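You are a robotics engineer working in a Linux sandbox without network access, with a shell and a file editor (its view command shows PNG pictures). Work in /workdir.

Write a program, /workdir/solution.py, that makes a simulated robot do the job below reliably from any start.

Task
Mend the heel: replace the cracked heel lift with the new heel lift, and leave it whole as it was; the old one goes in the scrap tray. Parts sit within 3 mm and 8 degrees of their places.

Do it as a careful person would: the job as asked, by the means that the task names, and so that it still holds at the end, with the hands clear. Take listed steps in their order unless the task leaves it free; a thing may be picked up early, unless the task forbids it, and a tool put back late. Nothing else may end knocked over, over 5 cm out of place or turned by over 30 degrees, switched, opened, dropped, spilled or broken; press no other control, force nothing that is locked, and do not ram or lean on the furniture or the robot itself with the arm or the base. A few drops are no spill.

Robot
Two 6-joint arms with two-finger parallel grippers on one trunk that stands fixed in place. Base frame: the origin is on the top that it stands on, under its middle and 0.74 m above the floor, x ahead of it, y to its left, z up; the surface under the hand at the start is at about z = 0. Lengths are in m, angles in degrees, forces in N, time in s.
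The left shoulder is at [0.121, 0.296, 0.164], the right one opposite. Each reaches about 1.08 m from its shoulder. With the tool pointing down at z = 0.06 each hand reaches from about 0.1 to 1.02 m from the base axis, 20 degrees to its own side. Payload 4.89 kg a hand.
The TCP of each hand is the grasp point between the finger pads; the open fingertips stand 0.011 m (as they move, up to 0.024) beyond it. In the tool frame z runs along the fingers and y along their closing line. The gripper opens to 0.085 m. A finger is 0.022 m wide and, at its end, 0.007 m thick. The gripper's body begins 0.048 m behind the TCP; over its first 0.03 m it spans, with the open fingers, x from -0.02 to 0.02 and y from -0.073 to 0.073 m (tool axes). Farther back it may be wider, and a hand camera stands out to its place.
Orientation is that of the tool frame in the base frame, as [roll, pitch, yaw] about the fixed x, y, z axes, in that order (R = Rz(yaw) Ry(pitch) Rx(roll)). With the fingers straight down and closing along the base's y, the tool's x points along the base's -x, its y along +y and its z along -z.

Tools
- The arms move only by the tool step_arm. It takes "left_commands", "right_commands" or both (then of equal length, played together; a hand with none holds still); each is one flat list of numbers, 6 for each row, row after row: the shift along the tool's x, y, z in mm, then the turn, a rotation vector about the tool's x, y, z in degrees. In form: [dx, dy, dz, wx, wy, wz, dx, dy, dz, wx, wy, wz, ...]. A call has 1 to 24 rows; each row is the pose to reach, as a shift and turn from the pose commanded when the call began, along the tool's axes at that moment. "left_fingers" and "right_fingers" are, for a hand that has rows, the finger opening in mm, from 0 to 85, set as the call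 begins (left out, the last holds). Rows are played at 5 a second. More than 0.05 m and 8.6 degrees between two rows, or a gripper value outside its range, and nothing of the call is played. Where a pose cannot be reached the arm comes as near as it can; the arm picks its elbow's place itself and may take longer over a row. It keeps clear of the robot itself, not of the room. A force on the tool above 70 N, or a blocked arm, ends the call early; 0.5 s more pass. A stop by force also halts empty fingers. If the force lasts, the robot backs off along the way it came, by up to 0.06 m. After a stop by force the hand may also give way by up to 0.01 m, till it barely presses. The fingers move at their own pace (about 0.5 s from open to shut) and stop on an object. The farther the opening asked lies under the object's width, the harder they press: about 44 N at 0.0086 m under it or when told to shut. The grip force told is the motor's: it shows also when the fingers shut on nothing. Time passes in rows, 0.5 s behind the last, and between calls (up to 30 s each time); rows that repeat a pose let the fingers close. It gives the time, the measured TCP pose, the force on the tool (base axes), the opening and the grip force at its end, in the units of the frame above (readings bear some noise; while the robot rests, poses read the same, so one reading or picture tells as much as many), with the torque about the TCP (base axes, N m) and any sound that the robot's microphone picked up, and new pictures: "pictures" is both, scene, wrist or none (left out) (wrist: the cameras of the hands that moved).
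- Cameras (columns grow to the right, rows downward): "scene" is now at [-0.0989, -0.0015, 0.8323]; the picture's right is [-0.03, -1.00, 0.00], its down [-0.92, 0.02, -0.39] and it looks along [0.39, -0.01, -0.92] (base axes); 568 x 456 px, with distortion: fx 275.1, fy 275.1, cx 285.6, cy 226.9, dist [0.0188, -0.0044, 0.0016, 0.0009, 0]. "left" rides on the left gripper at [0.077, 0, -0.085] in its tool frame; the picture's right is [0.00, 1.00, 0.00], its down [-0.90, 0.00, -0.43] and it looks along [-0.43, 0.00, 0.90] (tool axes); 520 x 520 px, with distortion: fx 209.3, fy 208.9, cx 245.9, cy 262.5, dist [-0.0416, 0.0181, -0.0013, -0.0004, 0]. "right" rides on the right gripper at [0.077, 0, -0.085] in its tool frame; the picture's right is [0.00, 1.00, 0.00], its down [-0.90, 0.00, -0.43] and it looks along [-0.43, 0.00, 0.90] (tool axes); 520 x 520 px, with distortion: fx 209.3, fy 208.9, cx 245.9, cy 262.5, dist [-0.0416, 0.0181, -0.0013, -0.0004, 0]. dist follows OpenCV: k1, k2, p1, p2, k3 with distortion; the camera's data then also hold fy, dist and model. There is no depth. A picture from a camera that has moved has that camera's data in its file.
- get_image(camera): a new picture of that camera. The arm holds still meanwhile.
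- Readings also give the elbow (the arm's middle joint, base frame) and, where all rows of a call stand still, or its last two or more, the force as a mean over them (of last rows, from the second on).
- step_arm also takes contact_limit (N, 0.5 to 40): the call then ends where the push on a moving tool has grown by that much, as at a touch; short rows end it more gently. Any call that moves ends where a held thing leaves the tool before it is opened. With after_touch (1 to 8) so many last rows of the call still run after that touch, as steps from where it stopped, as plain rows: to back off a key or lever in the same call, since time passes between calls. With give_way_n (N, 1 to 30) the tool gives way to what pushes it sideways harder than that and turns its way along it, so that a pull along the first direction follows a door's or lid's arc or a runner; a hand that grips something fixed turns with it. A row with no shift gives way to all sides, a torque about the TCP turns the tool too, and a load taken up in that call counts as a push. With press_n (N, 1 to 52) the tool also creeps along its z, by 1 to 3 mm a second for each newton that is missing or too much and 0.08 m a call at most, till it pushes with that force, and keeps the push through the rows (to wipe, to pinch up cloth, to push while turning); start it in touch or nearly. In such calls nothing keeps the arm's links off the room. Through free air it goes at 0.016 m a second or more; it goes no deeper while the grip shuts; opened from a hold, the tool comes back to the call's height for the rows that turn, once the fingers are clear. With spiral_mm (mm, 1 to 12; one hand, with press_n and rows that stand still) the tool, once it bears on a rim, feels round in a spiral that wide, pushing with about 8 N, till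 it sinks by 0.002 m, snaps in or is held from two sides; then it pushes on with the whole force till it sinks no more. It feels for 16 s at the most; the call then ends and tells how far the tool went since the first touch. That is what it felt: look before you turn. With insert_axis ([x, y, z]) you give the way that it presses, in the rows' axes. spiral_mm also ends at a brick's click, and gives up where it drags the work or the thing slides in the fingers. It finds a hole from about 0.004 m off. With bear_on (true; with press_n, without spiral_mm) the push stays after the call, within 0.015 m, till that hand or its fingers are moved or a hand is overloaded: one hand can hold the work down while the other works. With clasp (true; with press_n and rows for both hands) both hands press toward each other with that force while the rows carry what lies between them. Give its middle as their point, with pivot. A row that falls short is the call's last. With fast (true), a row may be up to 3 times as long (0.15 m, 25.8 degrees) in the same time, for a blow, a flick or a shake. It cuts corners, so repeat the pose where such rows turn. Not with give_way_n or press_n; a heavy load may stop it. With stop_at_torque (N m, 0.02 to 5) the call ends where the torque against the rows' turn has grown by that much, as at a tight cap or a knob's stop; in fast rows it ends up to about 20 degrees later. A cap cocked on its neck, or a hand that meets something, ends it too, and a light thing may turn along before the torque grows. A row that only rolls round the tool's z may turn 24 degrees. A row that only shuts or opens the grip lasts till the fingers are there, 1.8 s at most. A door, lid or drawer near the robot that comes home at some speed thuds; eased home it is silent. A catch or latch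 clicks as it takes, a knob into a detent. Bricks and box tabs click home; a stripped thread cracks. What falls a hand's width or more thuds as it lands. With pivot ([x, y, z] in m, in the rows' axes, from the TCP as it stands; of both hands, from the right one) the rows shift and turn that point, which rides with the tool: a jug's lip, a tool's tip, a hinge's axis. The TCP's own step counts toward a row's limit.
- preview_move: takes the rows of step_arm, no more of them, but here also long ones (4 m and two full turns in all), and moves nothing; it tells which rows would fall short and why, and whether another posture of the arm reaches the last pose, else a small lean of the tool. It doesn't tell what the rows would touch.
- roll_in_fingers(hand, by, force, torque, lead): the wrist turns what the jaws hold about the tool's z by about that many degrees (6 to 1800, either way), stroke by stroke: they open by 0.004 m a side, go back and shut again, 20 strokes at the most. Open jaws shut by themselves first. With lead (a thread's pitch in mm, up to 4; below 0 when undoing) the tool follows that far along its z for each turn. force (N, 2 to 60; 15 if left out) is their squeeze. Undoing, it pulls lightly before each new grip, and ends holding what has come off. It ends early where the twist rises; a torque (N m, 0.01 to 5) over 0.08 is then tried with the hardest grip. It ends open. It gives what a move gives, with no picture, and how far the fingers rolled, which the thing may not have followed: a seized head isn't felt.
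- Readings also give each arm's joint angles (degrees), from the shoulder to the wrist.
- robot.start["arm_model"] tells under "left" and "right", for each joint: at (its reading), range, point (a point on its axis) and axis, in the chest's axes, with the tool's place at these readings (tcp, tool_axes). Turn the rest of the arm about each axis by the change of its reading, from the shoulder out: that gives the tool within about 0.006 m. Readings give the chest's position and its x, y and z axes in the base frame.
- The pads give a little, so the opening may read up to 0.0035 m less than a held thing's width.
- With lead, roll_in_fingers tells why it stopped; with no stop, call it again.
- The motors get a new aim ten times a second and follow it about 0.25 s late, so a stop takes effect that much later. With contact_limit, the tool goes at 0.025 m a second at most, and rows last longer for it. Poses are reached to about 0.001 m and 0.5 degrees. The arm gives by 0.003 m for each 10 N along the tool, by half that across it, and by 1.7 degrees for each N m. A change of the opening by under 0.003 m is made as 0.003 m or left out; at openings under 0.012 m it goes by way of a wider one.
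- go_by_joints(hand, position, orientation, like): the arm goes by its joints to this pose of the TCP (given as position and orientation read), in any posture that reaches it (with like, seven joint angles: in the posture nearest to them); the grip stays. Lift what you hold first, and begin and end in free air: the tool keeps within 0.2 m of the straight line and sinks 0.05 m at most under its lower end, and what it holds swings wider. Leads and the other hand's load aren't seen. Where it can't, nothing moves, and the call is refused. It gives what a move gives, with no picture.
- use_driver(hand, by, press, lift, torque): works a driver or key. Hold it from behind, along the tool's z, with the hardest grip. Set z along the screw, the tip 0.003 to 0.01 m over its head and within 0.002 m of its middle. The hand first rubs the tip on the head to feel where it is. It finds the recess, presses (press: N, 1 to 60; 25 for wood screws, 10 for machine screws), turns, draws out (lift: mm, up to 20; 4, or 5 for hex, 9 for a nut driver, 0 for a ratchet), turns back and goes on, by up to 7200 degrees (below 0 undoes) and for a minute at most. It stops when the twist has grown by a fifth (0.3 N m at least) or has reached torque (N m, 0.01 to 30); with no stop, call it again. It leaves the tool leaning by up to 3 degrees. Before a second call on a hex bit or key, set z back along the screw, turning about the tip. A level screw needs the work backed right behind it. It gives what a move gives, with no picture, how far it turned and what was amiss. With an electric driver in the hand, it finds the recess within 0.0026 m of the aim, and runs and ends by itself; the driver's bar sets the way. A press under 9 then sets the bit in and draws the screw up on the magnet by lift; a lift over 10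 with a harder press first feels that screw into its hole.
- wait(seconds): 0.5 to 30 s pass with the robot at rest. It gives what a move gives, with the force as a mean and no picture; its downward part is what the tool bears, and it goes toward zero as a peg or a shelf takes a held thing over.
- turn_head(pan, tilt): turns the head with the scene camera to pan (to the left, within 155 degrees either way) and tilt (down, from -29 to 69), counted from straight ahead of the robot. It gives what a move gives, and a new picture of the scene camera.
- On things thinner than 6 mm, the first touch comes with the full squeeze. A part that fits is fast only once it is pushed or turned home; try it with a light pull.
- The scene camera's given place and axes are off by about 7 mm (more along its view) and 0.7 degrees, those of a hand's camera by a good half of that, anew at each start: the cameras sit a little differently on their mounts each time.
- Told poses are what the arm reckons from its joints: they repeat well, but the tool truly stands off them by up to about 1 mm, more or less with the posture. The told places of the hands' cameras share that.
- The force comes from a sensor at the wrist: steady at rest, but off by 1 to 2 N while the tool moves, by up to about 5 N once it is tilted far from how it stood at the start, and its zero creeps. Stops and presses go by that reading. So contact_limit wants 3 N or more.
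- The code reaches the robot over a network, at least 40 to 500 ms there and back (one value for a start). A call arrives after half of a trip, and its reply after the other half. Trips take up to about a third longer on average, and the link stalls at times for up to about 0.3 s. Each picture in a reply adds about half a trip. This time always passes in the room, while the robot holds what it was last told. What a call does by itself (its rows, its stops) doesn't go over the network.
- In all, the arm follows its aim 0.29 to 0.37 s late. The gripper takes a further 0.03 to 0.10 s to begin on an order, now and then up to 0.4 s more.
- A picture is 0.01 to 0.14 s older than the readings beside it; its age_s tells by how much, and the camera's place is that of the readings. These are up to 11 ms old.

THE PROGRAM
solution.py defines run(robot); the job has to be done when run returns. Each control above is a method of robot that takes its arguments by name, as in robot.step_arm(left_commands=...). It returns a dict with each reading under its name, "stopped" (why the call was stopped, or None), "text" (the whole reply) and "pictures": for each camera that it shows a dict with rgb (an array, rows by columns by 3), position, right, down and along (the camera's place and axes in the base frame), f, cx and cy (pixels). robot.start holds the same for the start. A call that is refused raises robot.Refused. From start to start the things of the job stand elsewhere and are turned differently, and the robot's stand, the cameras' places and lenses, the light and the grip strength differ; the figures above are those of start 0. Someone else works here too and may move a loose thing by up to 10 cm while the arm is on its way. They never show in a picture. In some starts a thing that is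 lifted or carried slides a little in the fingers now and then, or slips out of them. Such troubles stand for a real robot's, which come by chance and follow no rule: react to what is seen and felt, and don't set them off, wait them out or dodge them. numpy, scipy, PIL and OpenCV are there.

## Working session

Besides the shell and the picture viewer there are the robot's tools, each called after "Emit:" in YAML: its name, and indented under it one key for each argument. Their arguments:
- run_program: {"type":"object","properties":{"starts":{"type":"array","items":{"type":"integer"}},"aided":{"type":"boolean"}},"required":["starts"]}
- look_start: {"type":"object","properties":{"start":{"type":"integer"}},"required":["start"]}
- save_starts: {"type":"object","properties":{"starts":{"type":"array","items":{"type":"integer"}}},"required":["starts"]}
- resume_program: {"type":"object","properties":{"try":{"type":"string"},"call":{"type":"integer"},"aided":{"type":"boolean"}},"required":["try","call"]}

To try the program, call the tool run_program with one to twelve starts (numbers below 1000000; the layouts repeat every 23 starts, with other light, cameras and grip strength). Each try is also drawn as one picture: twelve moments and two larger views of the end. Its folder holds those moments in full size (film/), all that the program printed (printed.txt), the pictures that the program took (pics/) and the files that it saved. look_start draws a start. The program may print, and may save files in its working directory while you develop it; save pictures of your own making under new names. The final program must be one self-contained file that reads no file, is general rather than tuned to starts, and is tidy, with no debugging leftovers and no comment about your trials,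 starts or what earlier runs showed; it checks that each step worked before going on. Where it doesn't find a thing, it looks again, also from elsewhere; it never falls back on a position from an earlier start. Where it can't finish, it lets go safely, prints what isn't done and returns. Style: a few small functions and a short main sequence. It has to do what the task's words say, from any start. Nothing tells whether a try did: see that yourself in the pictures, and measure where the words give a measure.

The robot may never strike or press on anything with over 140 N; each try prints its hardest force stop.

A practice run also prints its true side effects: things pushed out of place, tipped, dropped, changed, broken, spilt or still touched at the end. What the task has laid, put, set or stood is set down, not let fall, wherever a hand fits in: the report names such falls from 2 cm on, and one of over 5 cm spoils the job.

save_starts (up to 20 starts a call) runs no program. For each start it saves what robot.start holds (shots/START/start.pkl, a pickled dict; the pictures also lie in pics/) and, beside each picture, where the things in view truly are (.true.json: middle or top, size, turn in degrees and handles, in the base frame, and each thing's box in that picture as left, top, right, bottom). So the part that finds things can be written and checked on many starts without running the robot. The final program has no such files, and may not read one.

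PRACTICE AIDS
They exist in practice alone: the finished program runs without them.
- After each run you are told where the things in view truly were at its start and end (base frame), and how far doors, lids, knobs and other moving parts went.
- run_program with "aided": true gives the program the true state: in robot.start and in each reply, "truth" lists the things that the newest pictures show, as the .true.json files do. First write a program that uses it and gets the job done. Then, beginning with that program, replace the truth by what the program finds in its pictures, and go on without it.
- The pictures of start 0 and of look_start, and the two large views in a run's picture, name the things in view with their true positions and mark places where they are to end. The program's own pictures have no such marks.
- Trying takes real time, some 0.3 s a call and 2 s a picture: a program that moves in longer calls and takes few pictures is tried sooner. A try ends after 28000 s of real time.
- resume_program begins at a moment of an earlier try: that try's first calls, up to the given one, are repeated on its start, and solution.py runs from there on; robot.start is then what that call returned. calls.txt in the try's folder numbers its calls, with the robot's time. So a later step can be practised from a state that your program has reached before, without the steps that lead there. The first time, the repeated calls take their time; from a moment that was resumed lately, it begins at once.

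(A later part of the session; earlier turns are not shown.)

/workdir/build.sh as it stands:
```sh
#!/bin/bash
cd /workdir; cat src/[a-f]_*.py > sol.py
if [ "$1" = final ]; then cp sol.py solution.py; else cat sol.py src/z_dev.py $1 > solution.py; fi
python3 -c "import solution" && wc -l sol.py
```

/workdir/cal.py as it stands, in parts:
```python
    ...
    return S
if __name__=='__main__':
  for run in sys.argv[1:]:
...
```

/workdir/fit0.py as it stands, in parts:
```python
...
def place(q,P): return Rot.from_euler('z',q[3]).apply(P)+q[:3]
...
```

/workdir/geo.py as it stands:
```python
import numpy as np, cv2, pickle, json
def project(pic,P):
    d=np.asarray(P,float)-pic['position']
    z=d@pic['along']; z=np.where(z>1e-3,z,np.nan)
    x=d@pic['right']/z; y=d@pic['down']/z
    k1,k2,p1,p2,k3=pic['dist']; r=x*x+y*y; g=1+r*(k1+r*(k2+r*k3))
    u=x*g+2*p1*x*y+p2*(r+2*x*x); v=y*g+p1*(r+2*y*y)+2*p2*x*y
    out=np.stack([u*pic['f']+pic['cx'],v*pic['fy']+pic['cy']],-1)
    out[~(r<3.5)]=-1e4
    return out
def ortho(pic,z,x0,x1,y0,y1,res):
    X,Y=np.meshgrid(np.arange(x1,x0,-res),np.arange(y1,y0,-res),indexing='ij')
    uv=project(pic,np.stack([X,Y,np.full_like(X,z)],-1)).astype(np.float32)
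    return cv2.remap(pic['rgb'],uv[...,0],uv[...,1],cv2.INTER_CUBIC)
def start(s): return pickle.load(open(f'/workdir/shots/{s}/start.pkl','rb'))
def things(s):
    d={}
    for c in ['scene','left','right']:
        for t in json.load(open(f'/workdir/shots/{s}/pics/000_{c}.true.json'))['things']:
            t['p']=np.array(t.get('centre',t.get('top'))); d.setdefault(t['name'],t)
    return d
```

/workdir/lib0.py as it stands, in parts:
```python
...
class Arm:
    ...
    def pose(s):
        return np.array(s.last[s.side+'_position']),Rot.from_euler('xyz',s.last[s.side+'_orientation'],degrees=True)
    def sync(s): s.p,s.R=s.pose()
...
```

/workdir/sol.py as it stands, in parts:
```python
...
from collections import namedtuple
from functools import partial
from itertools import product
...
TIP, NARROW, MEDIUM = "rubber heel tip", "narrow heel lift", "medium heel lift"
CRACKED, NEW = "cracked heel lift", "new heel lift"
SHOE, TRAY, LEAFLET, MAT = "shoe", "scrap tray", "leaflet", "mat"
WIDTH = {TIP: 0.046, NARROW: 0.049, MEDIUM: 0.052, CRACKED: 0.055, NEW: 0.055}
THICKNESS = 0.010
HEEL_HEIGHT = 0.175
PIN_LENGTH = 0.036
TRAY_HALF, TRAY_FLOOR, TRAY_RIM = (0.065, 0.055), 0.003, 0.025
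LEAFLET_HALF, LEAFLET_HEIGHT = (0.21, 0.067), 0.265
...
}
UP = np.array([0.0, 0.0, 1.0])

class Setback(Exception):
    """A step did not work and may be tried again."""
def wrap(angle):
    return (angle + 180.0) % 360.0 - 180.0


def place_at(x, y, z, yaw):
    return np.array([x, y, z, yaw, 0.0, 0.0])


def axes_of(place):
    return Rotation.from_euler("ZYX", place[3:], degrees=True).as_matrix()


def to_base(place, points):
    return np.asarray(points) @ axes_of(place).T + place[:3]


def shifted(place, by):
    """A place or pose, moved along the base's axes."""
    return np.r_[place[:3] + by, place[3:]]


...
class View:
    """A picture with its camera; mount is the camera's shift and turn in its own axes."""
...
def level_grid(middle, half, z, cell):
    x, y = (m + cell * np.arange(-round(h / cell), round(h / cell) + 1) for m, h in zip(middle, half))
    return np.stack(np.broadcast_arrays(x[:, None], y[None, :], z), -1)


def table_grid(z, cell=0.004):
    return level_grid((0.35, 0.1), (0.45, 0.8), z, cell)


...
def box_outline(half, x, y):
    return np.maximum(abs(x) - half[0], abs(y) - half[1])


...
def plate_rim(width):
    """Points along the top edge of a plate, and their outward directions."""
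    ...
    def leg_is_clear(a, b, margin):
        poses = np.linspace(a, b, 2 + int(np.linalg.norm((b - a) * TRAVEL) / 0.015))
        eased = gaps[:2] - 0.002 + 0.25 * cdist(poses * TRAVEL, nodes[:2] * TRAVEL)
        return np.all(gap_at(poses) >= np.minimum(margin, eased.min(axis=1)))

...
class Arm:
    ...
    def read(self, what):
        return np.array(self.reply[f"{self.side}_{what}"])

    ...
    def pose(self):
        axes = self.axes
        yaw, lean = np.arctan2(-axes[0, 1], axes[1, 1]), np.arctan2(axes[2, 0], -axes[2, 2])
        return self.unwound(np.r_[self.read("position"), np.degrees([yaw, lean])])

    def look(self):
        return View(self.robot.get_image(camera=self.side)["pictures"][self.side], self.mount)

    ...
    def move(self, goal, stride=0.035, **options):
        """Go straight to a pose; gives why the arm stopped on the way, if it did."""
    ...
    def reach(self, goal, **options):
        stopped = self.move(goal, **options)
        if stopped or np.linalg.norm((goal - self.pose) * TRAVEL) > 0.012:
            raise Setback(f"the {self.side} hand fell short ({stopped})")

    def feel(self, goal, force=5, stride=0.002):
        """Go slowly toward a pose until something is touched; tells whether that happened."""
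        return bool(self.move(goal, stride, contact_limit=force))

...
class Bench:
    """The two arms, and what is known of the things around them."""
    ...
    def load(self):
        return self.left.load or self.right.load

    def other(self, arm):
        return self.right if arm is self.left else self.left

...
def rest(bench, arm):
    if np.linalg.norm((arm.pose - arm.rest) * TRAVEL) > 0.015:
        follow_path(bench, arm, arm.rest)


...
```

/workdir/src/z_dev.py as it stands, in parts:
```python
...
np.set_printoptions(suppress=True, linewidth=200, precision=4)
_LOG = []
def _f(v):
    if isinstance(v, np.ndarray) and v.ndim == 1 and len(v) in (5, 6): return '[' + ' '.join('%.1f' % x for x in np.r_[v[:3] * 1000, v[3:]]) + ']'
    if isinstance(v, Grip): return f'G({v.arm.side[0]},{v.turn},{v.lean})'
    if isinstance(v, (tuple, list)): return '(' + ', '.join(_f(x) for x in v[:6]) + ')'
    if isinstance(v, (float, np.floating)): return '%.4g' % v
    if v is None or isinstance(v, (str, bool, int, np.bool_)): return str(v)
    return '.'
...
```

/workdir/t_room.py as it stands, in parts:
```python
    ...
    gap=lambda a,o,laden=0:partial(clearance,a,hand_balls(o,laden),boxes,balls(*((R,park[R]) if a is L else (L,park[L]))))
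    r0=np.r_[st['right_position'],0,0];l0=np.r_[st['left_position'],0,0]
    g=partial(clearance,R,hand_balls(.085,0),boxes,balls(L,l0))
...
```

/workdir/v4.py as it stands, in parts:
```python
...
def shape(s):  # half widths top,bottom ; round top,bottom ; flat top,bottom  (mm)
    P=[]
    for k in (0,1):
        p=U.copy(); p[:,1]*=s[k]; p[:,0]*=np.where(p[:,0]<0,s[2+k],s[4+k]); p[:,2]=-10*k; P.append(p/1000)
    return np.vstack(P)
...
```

View /workdir/v1.png

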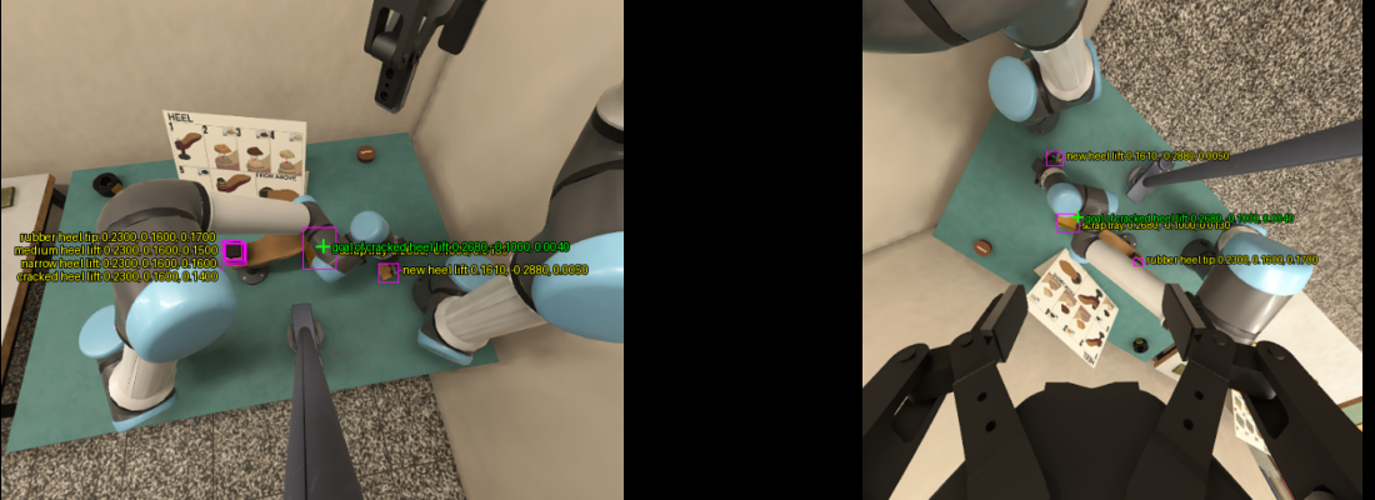

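```bash
cd /workdir; python3 - <<'E'
s=open('src/z_dev.py').read()
s=s.replace("_LOG = []\n","_LOG = []\nimport builtins\n_FILE = open('log.txt', 'w') if __name__ != 'solution' else None\ndef print(*a):\n    builtins.print(*a, file=_FILE, flush=True)\n    if not str(a[0]).startswith((' ', 'STEP')): builtins.print(*a)\n",1)
open('src/z_dev.py','w').write(s)
E
cat > x1.py <<'E'

def run(robot):
    b=Bench(robot); a=b.left
    rest(b,b.right)
    a.reach(np.array([.23,.0,.34,-90,0]),opening=0)
    for x,y in [(0,.05),(0,.08),(0,.11),(0,.14),(0,.17),(0,.2),(0,.22),(0,.24),(0,.26),(.03,.14),(.03,.2),(.03,.22),(.05,.14),(.05,.2),(.06,.14)]:
        p=np.array([.23+x,.16-y,.24,-90,0]); a.reach(p)
        t=a.feel(shifted(p,-.11*UP),force=4,stride=.004); print('top',x,y,t,round(a.pose[2]-.0242,4)); a.reach(p)
    a.reach(np.array([.17,-.2997,.24,-89.9,-27.6]))
    for z in (.12,.09,.08,.075,.07,.066,.062,.058,.054):
        s=a.move(np.array([.17,-.2997,z,-89.9,-27.6]),stride=.02 if z>.1 else .003)
        print('arm',z,a.read('joint angles'),a.read('elbow'),s,'leant' in a.reply['text'])
        if s or 'leant' in a.reply['text']: break
    b.right.reach(np.array([.42,-.13,.6,90,0]))
    b.right.reach(np.array([.42,-.13,.22,160,-60])); b.right.look()
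    robot.get_image(camera='scene')
E
./build.sh x1.py
```

```text
1062 sol.py
```

Emit:
run_program:
  starts: [7]
  aided: true

```text
start 7: the program crashed; ended at 129 s after 59 calls; force stops 0; side effects: none; picture: runs/012_start7/film.png
truly, at the start (base frame, m): new heel lift middle [0.161, -0.228, 0.005], turned -162.0 degrees; medium heel lift middle [0.23, 0.16, 0.15], turned -90.0 degrees; narrow heel lift middle [0.23, 0.16, 0.16], turned -90.0 degrees; rubber heel tip middle [0.23, 0.16, 0.17], turned -90.0 degrees; cracked heel lift middle [0.23, 0.16, 0.14], turned -90.0 degrees; heel scrap top [0.268, -0.1, 0.004], turned -75.0 degrees; leaflet middle [0.554, 0.126, 0.133], turned -105.0 degrees; scrap tray middle [0.268, -0.1, 0.013], turned -75.0 degrees
truly, at the end (base frame, m): new heel lift middle [0.161, -0.228, 0.005], turned -162.0 degrees; medium heel lift middle [0.23, 0.16, 0.15], turned -90.0 degrees; narrow heel lift middle [0.23, 0.16, 0.16], turned -90.0 degrees; rubber heel tip middle [0.23, 0.16, 0.17], turned -90.0 degrees; cracked heel lift middle [0.23, 0.16, 0.14], turned -90.0 degrees; heel scrap top [0.268, -0.1, 0.004], turned -75.0 degrees; scrap tray middle [0.268, -0.1, 0.013], turned -75.0 degrees
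top 0 0.05 True 0.1408
top 0 0.08 True 0.1595
top 0 0.11 True 0.1707
top 0 0.14 True 0.1744
top 0 0.17 True 0.1743
top 0 0.2 True 0.1734
top 0 0.22 True 0.1697
top 0 0.24 False 0.1054
top 0 0.26 False 0.1063
top 0.03 0.14 True 0.1744
top 0.03 0.2 True 0.1732
top 0.03 0.22 True 0.1693
top 0.05 0.14 True 0.1736
top 0.05 0.2 True 0.1325
top 0.06 0.14 True 0.1351
arm 0.12 [ 67.2  29.    0.   99.8 154.8  79.8 -20.2] [0.1331 0.227  0.536 ] None False
arm 0.09 [ 67.1  31.7   0.  100.8 158.3  79.3 -20.5] [0.14   0.2119 0.526 ] None False
arm 0.08 [ 67.1  32.6   0.  100.8 158.7  79.6 -20.6] [0.1432 0.2061 0.5219] None False
arm 0.075 [ 67.3  33.2   0.  101.3 160.3  79.9 -20.2] [0.143  0.2031 0.5198] None False
arm 0.07 [ 67.3  33.6   0.  101.4 160.8  79.9 -20.2] [0.1439 0.2    0.5181] None False
arm 0.066 [ 67.2  34.    0.  101.3 161.   79.5 -20.1] [0.146  0.1979 0.5159] None False
arm 0.062 [ 67.2  34.1   0.  101.5 161.8  79.9 -20.3] [0.146  0.1969 0.5162] None True
Traceback (most recent call last):
  File "solution.py", line 1133, in run
    b.right.reach(np.array([.42,-.13,.22,160,-60])); b.right.look()
    ~~~~~~~~~~~~~^^^^^^^^^^^^^^^^^^^^^^^^^^^^^^^^^^
  File "solution.py", line 560, in reach
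    raise Setback(f"the {self.side} hand fell short ({stopped})")
<run_path>.Setback: the right hand fell short (None)
```

```bash
cd /workdir; cp -r src src_v1; cat > src/c_room.py <<'E'
# ---------------------------------------------------------------- keeping clear

UPPER_ARM, FOREARM, SIDE_OFFSET, WRIST_LINK, HAND_LENGTH = 0.425, 0.392, 0.134, 0.100, 0.242
TRAVEL = np.array([1, 1, 1, 0.002, 0.004])  # how far the hand sweeps for each unit of a pose
Box = namedtuple("Box", "middle axes half rounding")


def box_on(place, middle, half, rounding=0.0, pitch=0.0, roll=0.0):
    return Box(to_base(place, middle), axes_of(np.r_[place[:4], pitch, roll]), np.array(half), rounding)


def on_mat(place):
    return place_at(place[0], place[1], 0.0, place[3])


def fixed_boxes():
    """The robot's head post, and bounds that keep the arms off the walls to the right and ahead."""
    origin = place_at(0, 0, 0, 0)
    return [box_on(origin, (0, 0, -0.02), (0, 0, 0.045), 0.062),
            box_on(origin, (-0.03, 0, 0.112), (0.097, 0.025, 0.014), 0.012),
            box_on(origin, (-0.06, 0, 0.45), (0, 0, 0.36), 0.036, pitch=-9),
            box_on(origin, (-0.12, 0, 0.83), (0, 0, 0), 0.11),
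            box_on(origin, (0, -1.525, 0), (2, 1, 2)), box_on(origin, (1.72, 0, 0), (1, 2, 2))]


def shoe_boxes(heel):
    foot = on_mat(heel)
    return [box_on(foot, (0.022, 0, 0.004), (0.04, 0.04, 0.002), 0.006),
            box_on(foot, (0.022, 0, 0.04), (0, 0, 0.04), 0.022),
            box_on(foot, (0.008, 0, 0.105), (0.028, 0.013, 0.008), 0.02),
            box_on(foot, (0, 0, 0.15), (0.014, 0.002, 0.022)),
            box_on(foot, (0.09, 0, 0.132), (0.042, 0.03, 0.017), 0.01, pitch=-26),
            box_on(foot, (0.148, 0, 0.15), (0.027, 0.038, 0.015), 0.01),
            box_on(foot, (0.188, 0, 0.156), (0.019, 0.024, 0.008), 0.01)]


def tray_boxes(tray):
    (a, b), h = TRAY_HALF, TRAY_RIM / 2
    walls = [((s * a, 0, h), (0.002, b, h)) for s in (1, -1)] + [((0, s * b, h), (a, 0.002, h)) for s in (1, -1)]
    return [box_on(on_mat(tray), middle, half) for middle, half in walls]


def leaflet_boxes(leaflet):
    (a, b), h = LEAFLET_HALF, LEAFLET_HEIGHT / 2
    slope = np.degrees(np.arctan2(h, b))
    return [box_on(on_mat(leaflet), (0, 0, h), (a, np.hypot(b, h), 0), 0.012, roll=slope),
            box_on(on_mat(leaflet), (0, 0.03, 0), (a, b + 0.03, 0), 0.012)]


def boxes_of(name, place):
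    if name in WIDTH:
        return [box_on(place, -THICKNESS / 2 * UP, (WIDTH[name] / 2, WIDTH[name] / 2, THICKNESS / 2))]
    return {SHOE: shoe_boxes, TRAY: tray_boxes, LEAFLET: leaflet_boxes}[name](place)


def tool_axes(poses):
    poses = np.asarray(poses, float)
    angles = np.stack([poses[..., 3], 180 + poses[..., 4]], -1)
    return Rotation.from_euler("ZY", angles.reshape(-1, 2), degrees=True).as_matrix().reshape(*poses.shape[:-1], 3, 3)


def backed_off(poses, by=0.04):
    return shifted(poses, -by * tool_axes(poses)[..., 2])


def finger_reach(opening):
    """How far the fingertips stand beyond the TCP; they swing forward as they close."""
    return np.sqrt(0.0572 ** 2 - (opening / 2 - 0.0055) ** 2) - 0.0327


def hand_balls(opening):
    """Rows of x, y, z (tool frame) and radius that cover the hand."""
    gap, tip = opening / 2, finger_reach(opening)
    finger = [(x, gap + 0.0035, tip - 0.004, 0.005) for x in (-0.007, 0.007)]
    finger += [(0, gap + 0.004, tip - back, 0.013) for back in (0.018, 0.034)]
    finger += [(0, gap + 0.016, tip - 0.054, 0.02), (0, gap, tip - 0.06, 0.022), (0, 0.054, -0.07, 0.021)]
    balls = [(x, side * y, z, radius) for x, y, z, radius in finger for side in (1, -1)]
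    balls += [(0, 0, z, 0.04) for z in (-0.08, -0.105, -0.13, -0.155, -0.18)]
    balls += [(0.083, 0, -0.097, 0.025), (0.055, 0, -0.11, 0.016), (-0.037, 0, -0.1, 0.03)]
    return np.array(balls)


def arm_balls(arm, poses):
    """Balls that cover the upper arm, forearm and wrist at each pose, and the joints' slack as a gap."""
    axes = tool_axes(poses)
    wrist = poses[:, :3] - HAND_LENGTH * axes[:, :, 2]
    radius, bearing = arm.bearing(wrist)
    ahead = np.column_stack([np.cos(bearing), np.sin(bearing), 0 * bearing])
    aside = arm.sense * np.cross(ahead, UP)
    link = arm.sense * np.cross(aside, axes[:, :, 2])
    link /= np.linalg.norm(link, axis=1, keepdims=True)
    cuff = wrist - WRIST_LINK * link - SIDE_OFFSET * aside
    out, high = np.sum((cuff - arm.base) * ahead, axis=1), cuff[:, 2] - arm.base[2]
    span = np.hypot(out, high)
    rise = np.arctan2(high, out) + np.arccos(np.clip(
        (UPPER_ARM ** 2 + span ** 2 - FOREARM ** 2) / (2 * UPPER_ARM * span), -1, 1))
    elbow = arm.base + UPPER_ARM * (np.cos(rise)[:, None] * ahead + np.sin(rise)[:, None] * UP)
    twist_left = np.arccos(np.clip(np.sum(axes[:, :, 0] * link, axis=1), -1, 1))
    slack = np.min([4 * (span - 0.155), 4 * (0.812 - span), 2 * (radius - 0.19), (2.75 - rise) / 2,
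                    (twist_left - 0.11) / 4], axis=0)

    def rod(start, end, count, thickness):
        return [np.column_stack([start + t * (end - start), np.full(len(poses), thickness)])
                for t in np.linspace(0, 1, count)]

    base = arm.base + 0 * aside
    links = (rod(base - 0.14 * UP, base, 3, 0.085) + rod(base, base + 0.15 * aside, 4, 0.08)
             + rod(base + 0.138 * aside, elbow + 0.138 * aside, 9, 0.066),
             rod(elbow + 0.02 * aside, elbow + 0.15 * aside, 4, 0.064) + rod(elbow, cuff, 9, 0.052),
             rod(cuff, cuff, 1, 0.068) + rod(cuff + 0.04 * aside, cuff + SIDE_OFFSET * aside, 3, 0.058)
             + rod(wrist - 0.115 * link, wrist, 4, 0.058) + rod(wrist - 0.02 * axes[:, :, 2], wrist, 1, 0.05))
    return [np.stack(balls, 1) for balls in links], slack


def placed(hand, poses):
    middles = poses[:, None, :3] + hand[:, :3] @ tool_axes(poses).transpose(0, 2, 1)
    return np.dstack([middles, np.broadcast_to(hand[:, 3], middles.shape[:2])])


def gap_between(balls, others):
    a, b = balls[..., :3], others[..., :3].transpose(0, 2, 1)
    squares = np.sum(a * a, axis=2, keepdims=True) + np.sum(b * b, axis=1, keepdims=True) - 2 * a @ b
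    return (np.sqrt(abs(squares)) - balls[:, :, None, 3] - others[:, None, :, 3]).min(axis=(1, 2))


def gap_to_box(balls, box):
    beyond = abs((balls[..., :3] - box.middle) @ box.axes) - box.half
    return (np.linalg.norm(np.maximum(beyond, 0), axis=-1) - box.rounding - balls[..., 3]).min(axis=-1)


def clearances(arm, other, boxes, hand, poses):
    """The gaps that the arm leaves at each pose (rows) to each obstacle (columns)."""
    (upper_arm, forearm, wrist), slack = arm_balls(arm, poses)
    hand = placed(hand, poses)
    moving = np.hstack([forearm, wrist, hand])
    bulky = moving[:, moving[0, :, 3] > 0.015]
    other_arm = np.hstack(arm_balls(other, other.pose[None])[0] + [placed(hand_balls(WIDE_OPEN), other.pose[None])])
    return np.column_stack([gap_to_box(moving, box) for box in boxes] + [
        slack, (bulky[..., 2] - bulky[..., 3]).min(axis=1),
        gap_between(hand, np.hstack([upper_arm, forearm])), gap_between(moving, other_arm)])


def ways_out(pose):
    backed = [backed_off(pose, by) for by in ((0, 0.06, 0.12) if abs(pose[4]) > 8 else (0,))]
    return backed[1:] + [np.r_[p[:2], z, p[3:]] for p in backed for z in (0.09, 0.24, 0.34, 0.44) if z > p[2] + 0.01]


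def shortest_route(nodes, leg_is_clear):
    """The nodes on the way from the first node to the second, or None."""
    cost = cdist(nodes * TRAVEL, nodes * TRAVEL) + 0.05
    clear = cache(lambda a, b: leg_is_clear(nodes[a], nodes[b]))
    for _ in range(600):
        before = dijkstra(cost, indices=0, return_predecessors=True)[1]
        if before[1] < 0:
            break
        route = [1]
        while route[0] != 0:
            route.insert(0, before[route[0]])
        blocked = next((leg for leg in zip(route, route[1:]) if not clear(*leg)), None)
        if blocked is None:
            return list(nodes[route[1:]])
        cost[blocked] = 0
    return None


def poses_along(start, goal):
    return np.linspace(start, goal, 2 + int(np.linalg.norm((goal - start) * TRAVEL) / 0.015))


def plan_path(gaps_at, start, goal):
    """Poses that lead from start to goal in straight legs, with as much room as can be had."""
    between = [np.r_[x, y, z, (start[3:] + goal[3:]) / 2]
               for x, y, z in product((0.2, 0.33, 0.46), np.arange(-0.25, 0.7, 0.15), (0.24, 0.34, 0.44, 0.6))]
    nodes = np.array([start, goal] + ways_out(start) + ways_out(goal) + between)
    at_ends = gaps_at(nodes[:2])

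    def roomy(poses, margin):
        near_ends = at_ends - 0.003 + 0.2 * cdist(poses * TRAVEL, nodes[:2] * TRAVEL)[..., None]
        return np.all(gaps_at(poses) >= np.minimum(margin, near_ends.min(axis=1)), axis=1)

    for margin in (0.025, 0.012, 0.004):
        route = shortest_route(nodes[roomy(nodes, margin)], lambda a, b: roomy(poses_along(a, b), margin).all())
        if route:
            return route
    raise Setback("the arm has no clear way")


E
python3 - <<'E'
s=open('/workdir/src/a_head.py').read()
s=s.replace("from functools import partial","from functools import cache, partial")
s=s.replace('''    """A place or pose, moved along the base's axes."""
    return np.r_[place[:3] + by, place[3:]]''','''    """Places or poses, moved along the base's axes."""
    return np.concatenate([place[..., :3] + by, place[..., 3:]], axis=-1)''')
s=s.replace("THICKNESS = 0.010\n","LEVEL = {TIP: 3, NARROW: 2, MEDIUM: 1, CRACKED: 0, NEW: 0}\nTHICKNESS = 0.010\n")
s=s.replace("UP = np.array","WIDE_OPEN = 0.085\nUP = np.array")
open('/workdir/src/a_head.py','w').write(s)
E
cat > src/d_arm.py <<'E'
# ---------------------------------------------------------------- moving

Grip = namedtuple("Grip", "turn lean")  # at turn 0 the hand's camera is over the plate's flat end
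Load = namedtuple("Load", "name grip")
UPRIGHT = Grip(0, 0)
GIVE = 0.00042  # of the arm along the tool, for each newton


def tip_pose(point, yaw, lean, opening):
    """The tool pose whose fingertips are over a point and reach down to its height."""
    pose = np.r_[point, yaw, lean]
    axes, reach = tool_axes(pose), finger_reach(opening)
    middle, lowest = (axes @ (-0.011 * side, 0, reach) for side in (np.clip(lean / 45, -1, 1), np.sign(lean)))
    return shifted(pose, -np.r_[middle[:2], lowest[2]])


def grip_poses(name, places, grip):
    """The tool poses that hold a plate by its sides, the fingertips just above its underside."""
    hold = tip_pose((0.003, 0, 0.002 - THICKNESS), 180 + grip.turn, grip.lean, WIDTH[name])
    x, y, z, yaw = np.moveaxis(places[..., :4], -1, 0)
    aside = complex(*hold[:2]) * np.exp(1j * np.radians(yaw))
    return np.stack([x + aside.real, y + aside.imag, z + hold[2], yaw + hold[3], 0 * z + hold[4]], -1)


def load_balls(load):
    """Balls in the tool frame that cover a held plate."""
    pose = grip_poses(load.name, place_at(0, 0, THICKNESS / 2, 0), load.grip)
    rim = plate_rim(WIDTH[load.name] - 0.007)[0][::4]
    return np.pad((rim - pose[:3]) @ tool_axes(pose), ((0, 0), (0, 1)), constant_values=0.006)


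class Arm:
    def __init__(self, robot, side):
        self.robot, self.side, self.reply = robot, side, robot.start
        self.sense = 1 if side == "left" else -1
        self.base = np.add(robot.start["chest position"], robot.start["arm_model"][side]["point"][0])
        self.mount = np.zeros(6)
        self.load = None
        self.sounds = ""

    def read(self, what):
        return np.array(self.reply[f"{self.side}_{what}"])

    def bearing(self, wrist):
        """A wrist's distance from the arm's base axis, and the heading of the arm for it."""
        x, y = (wrist - self.base)[..., :2].T
        radius = np.maximum(np.hypot(x, y), SIDE_OFFSET)
        return radius, np.arctan2(y, x) + self.sense * np.arcsin(SIDE_OFFSET / radius)

    def unwound(self, pose):
        """The same pose, with its yaw counted so that the last joint stays within its range."""
        heading = np.degrees(self.bearing(backed_off(pose, HAND_LENGTH)[:3])[1])
        return np.r_[pose[:3], heading + wrap(pose[3] - heading), pose[4]]

    @property
    def axes(self):
        return Rotation.from_euler("xyz", self.read("orientation"), degrees=True).as_matrix()

    @property
    def pose(self):
        axes = self.axes
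        yaw, lean = np.arctan2(-axes[0, 1], axes[1, 1]), np.arctan2(axes[2, 0], -axes[2, 2])
        return self.unwound(np.r_[self.read("position"), np.degrees([yaw, lean])])

    @property
    def opening(self):
        return float(np.clip(self.read("opening"), 0, WIDE_OPEN))

    def holds(self, name):
        return abs(self.opening - WIDTH[name]) < 0.004

    def look(self):
        return View(self.robot.get_image(camera=self.side)["pictures"][self.side], self.mount)

    def play(self, rows, opening=None, **options):
        """One call of step_arm; gives why it stopped early, if it did."""
        options[f"{self.side}_commands"] = np.ravel(rows).tolist()
        if opening is not None:
            options[f"{self.side}_fingers"] = 1000 * min(opening, WIDE_OPEN)
        self.reply = self.robot.step_arm(**options)
        self.sounds += "".join(line for line in self.reply["text"].splitlines() if line.startswith("heard"))
        if self.load and not self.holds(self.load.name):
            raise Setback(f"the {self.load.name} has left the fingers")
        return self.reply["stopped"]

    def stay(self, rows=2, **options):
        return self.play(np.zeros((rows, 6)), **options)

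    def rows_to(self, poses):
        turns = Rotation.from_matrix(self.axes.T @ tool_axes(poses)).as_rotvec(degrees=True)
        return np.column_stack([1000 * (poses[:, :3] - self.read("position")) @ self.axes, turns])

    def move(self, goal, stride=0.035, **options):
        """Go straight to a pose; gives why the arm stopped on the way, if it did."""
        goal = self.unwound(goal)
        for _ in range(8):
            way = goal - self.pose
            count = int(max(np.linalg.norm(way[:3]) / stride, np.linalg.norm(way[3:]) / 7)) + 1
            stopped = self.play(self.rows_to(np.linspace(self.pose, goal, count + 1)[1:25]), **options)
            if stopped and "left the tool" in stopped and not self.load:
                continue
            if stopped or count <= 24:
                return stopped
        return "the arm does not get on"

    def reach(self, goal, **options):
        stopped = self.move(goal, **options)
        if stopped or np.linalg.norm((self.unwound(goal) - self.pose) * TRAVEL) > 0.012:
            raise Setback(f"the {self.side} hand fell short ({stopped or 'out of reach'})")

    def feel(self, height, force=4, stride=0.0015):
        """Go slowly up or down to a height until something resists; tells whether it did."""
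        return bool(self.move(np.r_[self.pose[:2], height, self.pose[3:]], stride, contact_limit=force))

    def press(self, force, rows=8, **options):
        """Push along the tool and ease off again."""
        idle = self.read("force")[2]
        self.stay(rows, press_n=force, **options)
        self.play([0, 0, -1000 * GIVE * max(self.read("force")[2] - idle, 0), 0, 0, 0])


class Bench:
    """The working arm, the idle one, and what is known of the things around them."""

    def __init__(self, robot):
        self.robot = robot
        self.arm, self.idle = Arm(robot, "left"), Arm(robot, "right")
        self.places = {}  # the shoe's place is that of the tip on a whole heel
        self.lost = set()  # things that have to be looked for before they are handled
        self.bare = np.zeros(table_grid(0.0).shape[:2], np.float32)

    def seat(self, name):
        """A plate's place in the heel."""
        return shifted(self.places[SHOE], (LEVEL[name] - LEVEL[TIP]) * THICKNESS * UP)

    def boxes(self, but=None):
        held = self.arm.load and self.arm.load.name
        boxes = [box for name, place in self.places.items() if name not in (held, but) for box in boxes_of(name, place)]
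        unknown_table = [box_on(place_at(0, 0, 0, 0), (0, 0, 0), (2, 2, LEAFLET_HEIGHT))]
        return fixed_boxes() + (boxes or unknown_table)

    def room(self, opening, poses, but=None, approach=(0, 0.04)):
        """The least gap that the arm leaves at each pose and on the last of its way there."""
        gaps = [clearances(self.arm, self.idle, self.boxes(but), hand_balls(opening),
                           backed_off(poses, by).reshape(-1, 5)) for by in approach]
        return np.min(gaps, axis=(0, 2)).reshape(poses.shape[:-1])


def follow_path(arm, other, boxes, goal):
    """Go to a pose around the obstacles; where it is narrow, go slowly and stop at a touch."""
    hand = np.vstack([hand_balls(arm.opening)] + ([load_balls(arm.load)] if arm.load else []))
    for pose in plan_path(partial(clearances, arm, other, boxes, hand), arm.pose, arm.unwound(goal)):
        swept = placed(hand, poses_along(arm.pose, pose)[1:])
        narrow = min(gap_to_box(swept, box).min() for box in boxes) < 0.01
        arm.reach(pose, **(dict(stride=0.01, contact_limit=12) if narrow else {}))


def travel(bench, goal):
    follow_path(bench.arm, bench.idle, bench.boxes(), goal)


def park_idle_arm(bench):
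    follow_path(bench.idle, bench.arm, bench.boxes(), np.array([0.105, -0.125, 0.70, 40, 0]))


E
./build.sh; cat > feas.py <<'E'
import pickle, numpy as np, sys
from sol import *
import sol
from geo import start, things
np.set_printoptions(suppress=True,precision=3,linewidth=200)
def put(arm,pose):
    arm.reply=dict(arm.reply); arm.reply[arm.side+'_position']=np.array(pose[:3]); arm.reply[arm.side+'_orientation']=Rotation.from_matrix(tool_axes(pose)).as_euler('xyz',degrees=True)
def bench_of(s):
    class R: pass
    R.start=start(s); b=Bench(R); T=things(s)
    t=T[TIP]; b.places[SHOE]=place_at(*t['centre'][:2],.175,t['yaw'])
    for n,z in ((TRAY,.025),(NEW,.01),(LEAFLET,0)):
        if n in T: b.places[n]=place_at(*T[n]['centre'][:2],z,T[n]['yaw'])
    if TRAY not in T: b.places[TRAY]=place_at(*T['heel scrap']['top'][:2],.025,T['heel scrap']['yaw'])
    if LEAFLET in T: b.places[LEAFLET][:3]=to_base(b.places[LEAFLET],(0,-.028,0))
    put(b.idle,[0.105, -0.125, 0.70, 40, 0])
    return b
def free(b,name):
    p=b.places[name]
    if name==TRAY: pts=to_base(on_mat(p),level_grid((0,0),TRAY_HALF,.01,.01).reshape(-1,3)); r=0
    else:
        pts=p[None,:3]; r=.028
        if box_outline(TRAY_HALF,*((p[:3]-b.places[TRAY][:3])@axes_of(b.places[TRAY]))[:2])<0: return False
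    B=np.c_[pts,np.full(len(pts),r)]
    return min(gap_to_box(B,x) for x in b.boxes(name))>0 and np.min(np.linalg.norm(pts[:,:2]-b.idle.base[:2],axis=1))>.1+r
def moved(b,name,rng):
    p=b.places[name].copy()
    for _ in range(50):
        a=rng.uniform(0,7); b.places[name]=shifted(p,rng.uniform(.05,.1)*np.array([np.cos(a),np.sin(a),0]))
        if free(b,name): return
    b.places[name]=p
if __name__=='__main__':
  rng=np.random.default_rng(0)
  b=bench_of(0); print(arm_balls(b.idle,b.idle.pose[None])[1])
  for s in range(23):
    out=[]
    for k in range(8):
        b=bench_of(s)
        if k: moved(b,TRAY,rng)
        t=on_mat(b.places[TRAY])
        P=np.array([place_at(*to_base(t,(x,y,.013)),t[3]+yaw) for x in (0,.02,-.02) for y in (0,.01,-.01) for yaw in np.arange(0,360,22.5)])
        g=[int(1000*b.room(.063,grip_poses(CRACKED,P,Grip(0,l))).max()) for l in (0,20,-20,35,-35,50)]
        out.append(g if k==0 else max(g))
    print(s,out)
E
time python3 feas.py
```

```text
1047 sol.py
[0.066]
0 [[-32, 14, 11, 13, 14, 8], 16, 16, 16, 16, 16, 16, 16]
1 [[16, 16, 15, 13, 13, 5], 16, 16, 16, 16, 16, 16, 16]
2 [[16, 16, 15, 14, 14, 8], 16, 16, 16, 16, 16, 16, 16]
3 [[7, 16, 15, 14, 13, 5], 16, 16, 14, 0, 15, 8, 14]
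4 [[16, 16, 15, 14, 14, 8], 16, 16, 16, 16, 16, 16, 16]
5 [[0, 16, 15, 14, 14, 7], 16, 12, 14, 14, 9, 14, 16]
6 [[16, 16, 15, 14, 14, 8], 16, 16, 16, 16, 16, 16, 16]
7 [[7, 13, 15, 14, 13, 5], 16, 16, 4, 16, 4, 16, 12]
8 [[6, 14, 15, 14, 9, 5], 16, 4, 16, 9, 9, -5, 7]
9 [[16, 16, 15, 14, 14, 8], 16, 16, 13, 16, 15, 16, 16]
10 [[16, 16, 15, 14, 14, 5], 16, 16, 16, 16, 16, 16, 16]
11 [[2, 7, 15, 14, 14, -7], 16, 16, 16, 16, 12, 16, 16]
12 [[16, 8, 8, 6, 4, 4], 16, 16, 16, 16, 16, 16, 16]
13 [[6, 8, 9, 4, 3, 5], 14, 15, 8, 4, 14, 15, 15]
14 [[7, 15, 15, 12, 9, 4], 16, 16, 9, 16, 13, 16, 16]
15 [[14, 14, 15, 14, 14, 6], 16, 16, 3, 16, 15, 16, 16]
16 [[16, 16, 15, 14, 13, 5], 16, 16, 16, 16, 16, 16, 16]
17 [[16, 16, 15, 13, 9, 5], 16, 16, 16, 16, 16, 16, 16]
18 [[16, 16, 15, 14, 14, 8], 16, 16, 16, 16, 16, 16, 16]
19 [[16, 16, 15, 13, 13, 5], 16, 16, 16, 16, 16, 16, 16]
20 [[16, 16, 15, 14, 14, 5], 16, 16, 16, 13, 16, 16, 16]
21 [[-19, 0, 3, 14, 14, 8], 5, 11, 16, 14, 13, 16, 14]
22 [[12, 14, 12, 12, 9, 4], 16, 16, 6, 14, 4, 6, 7]
real	0m20.462s
user	0m19.935s
sys	0m0.708s
```

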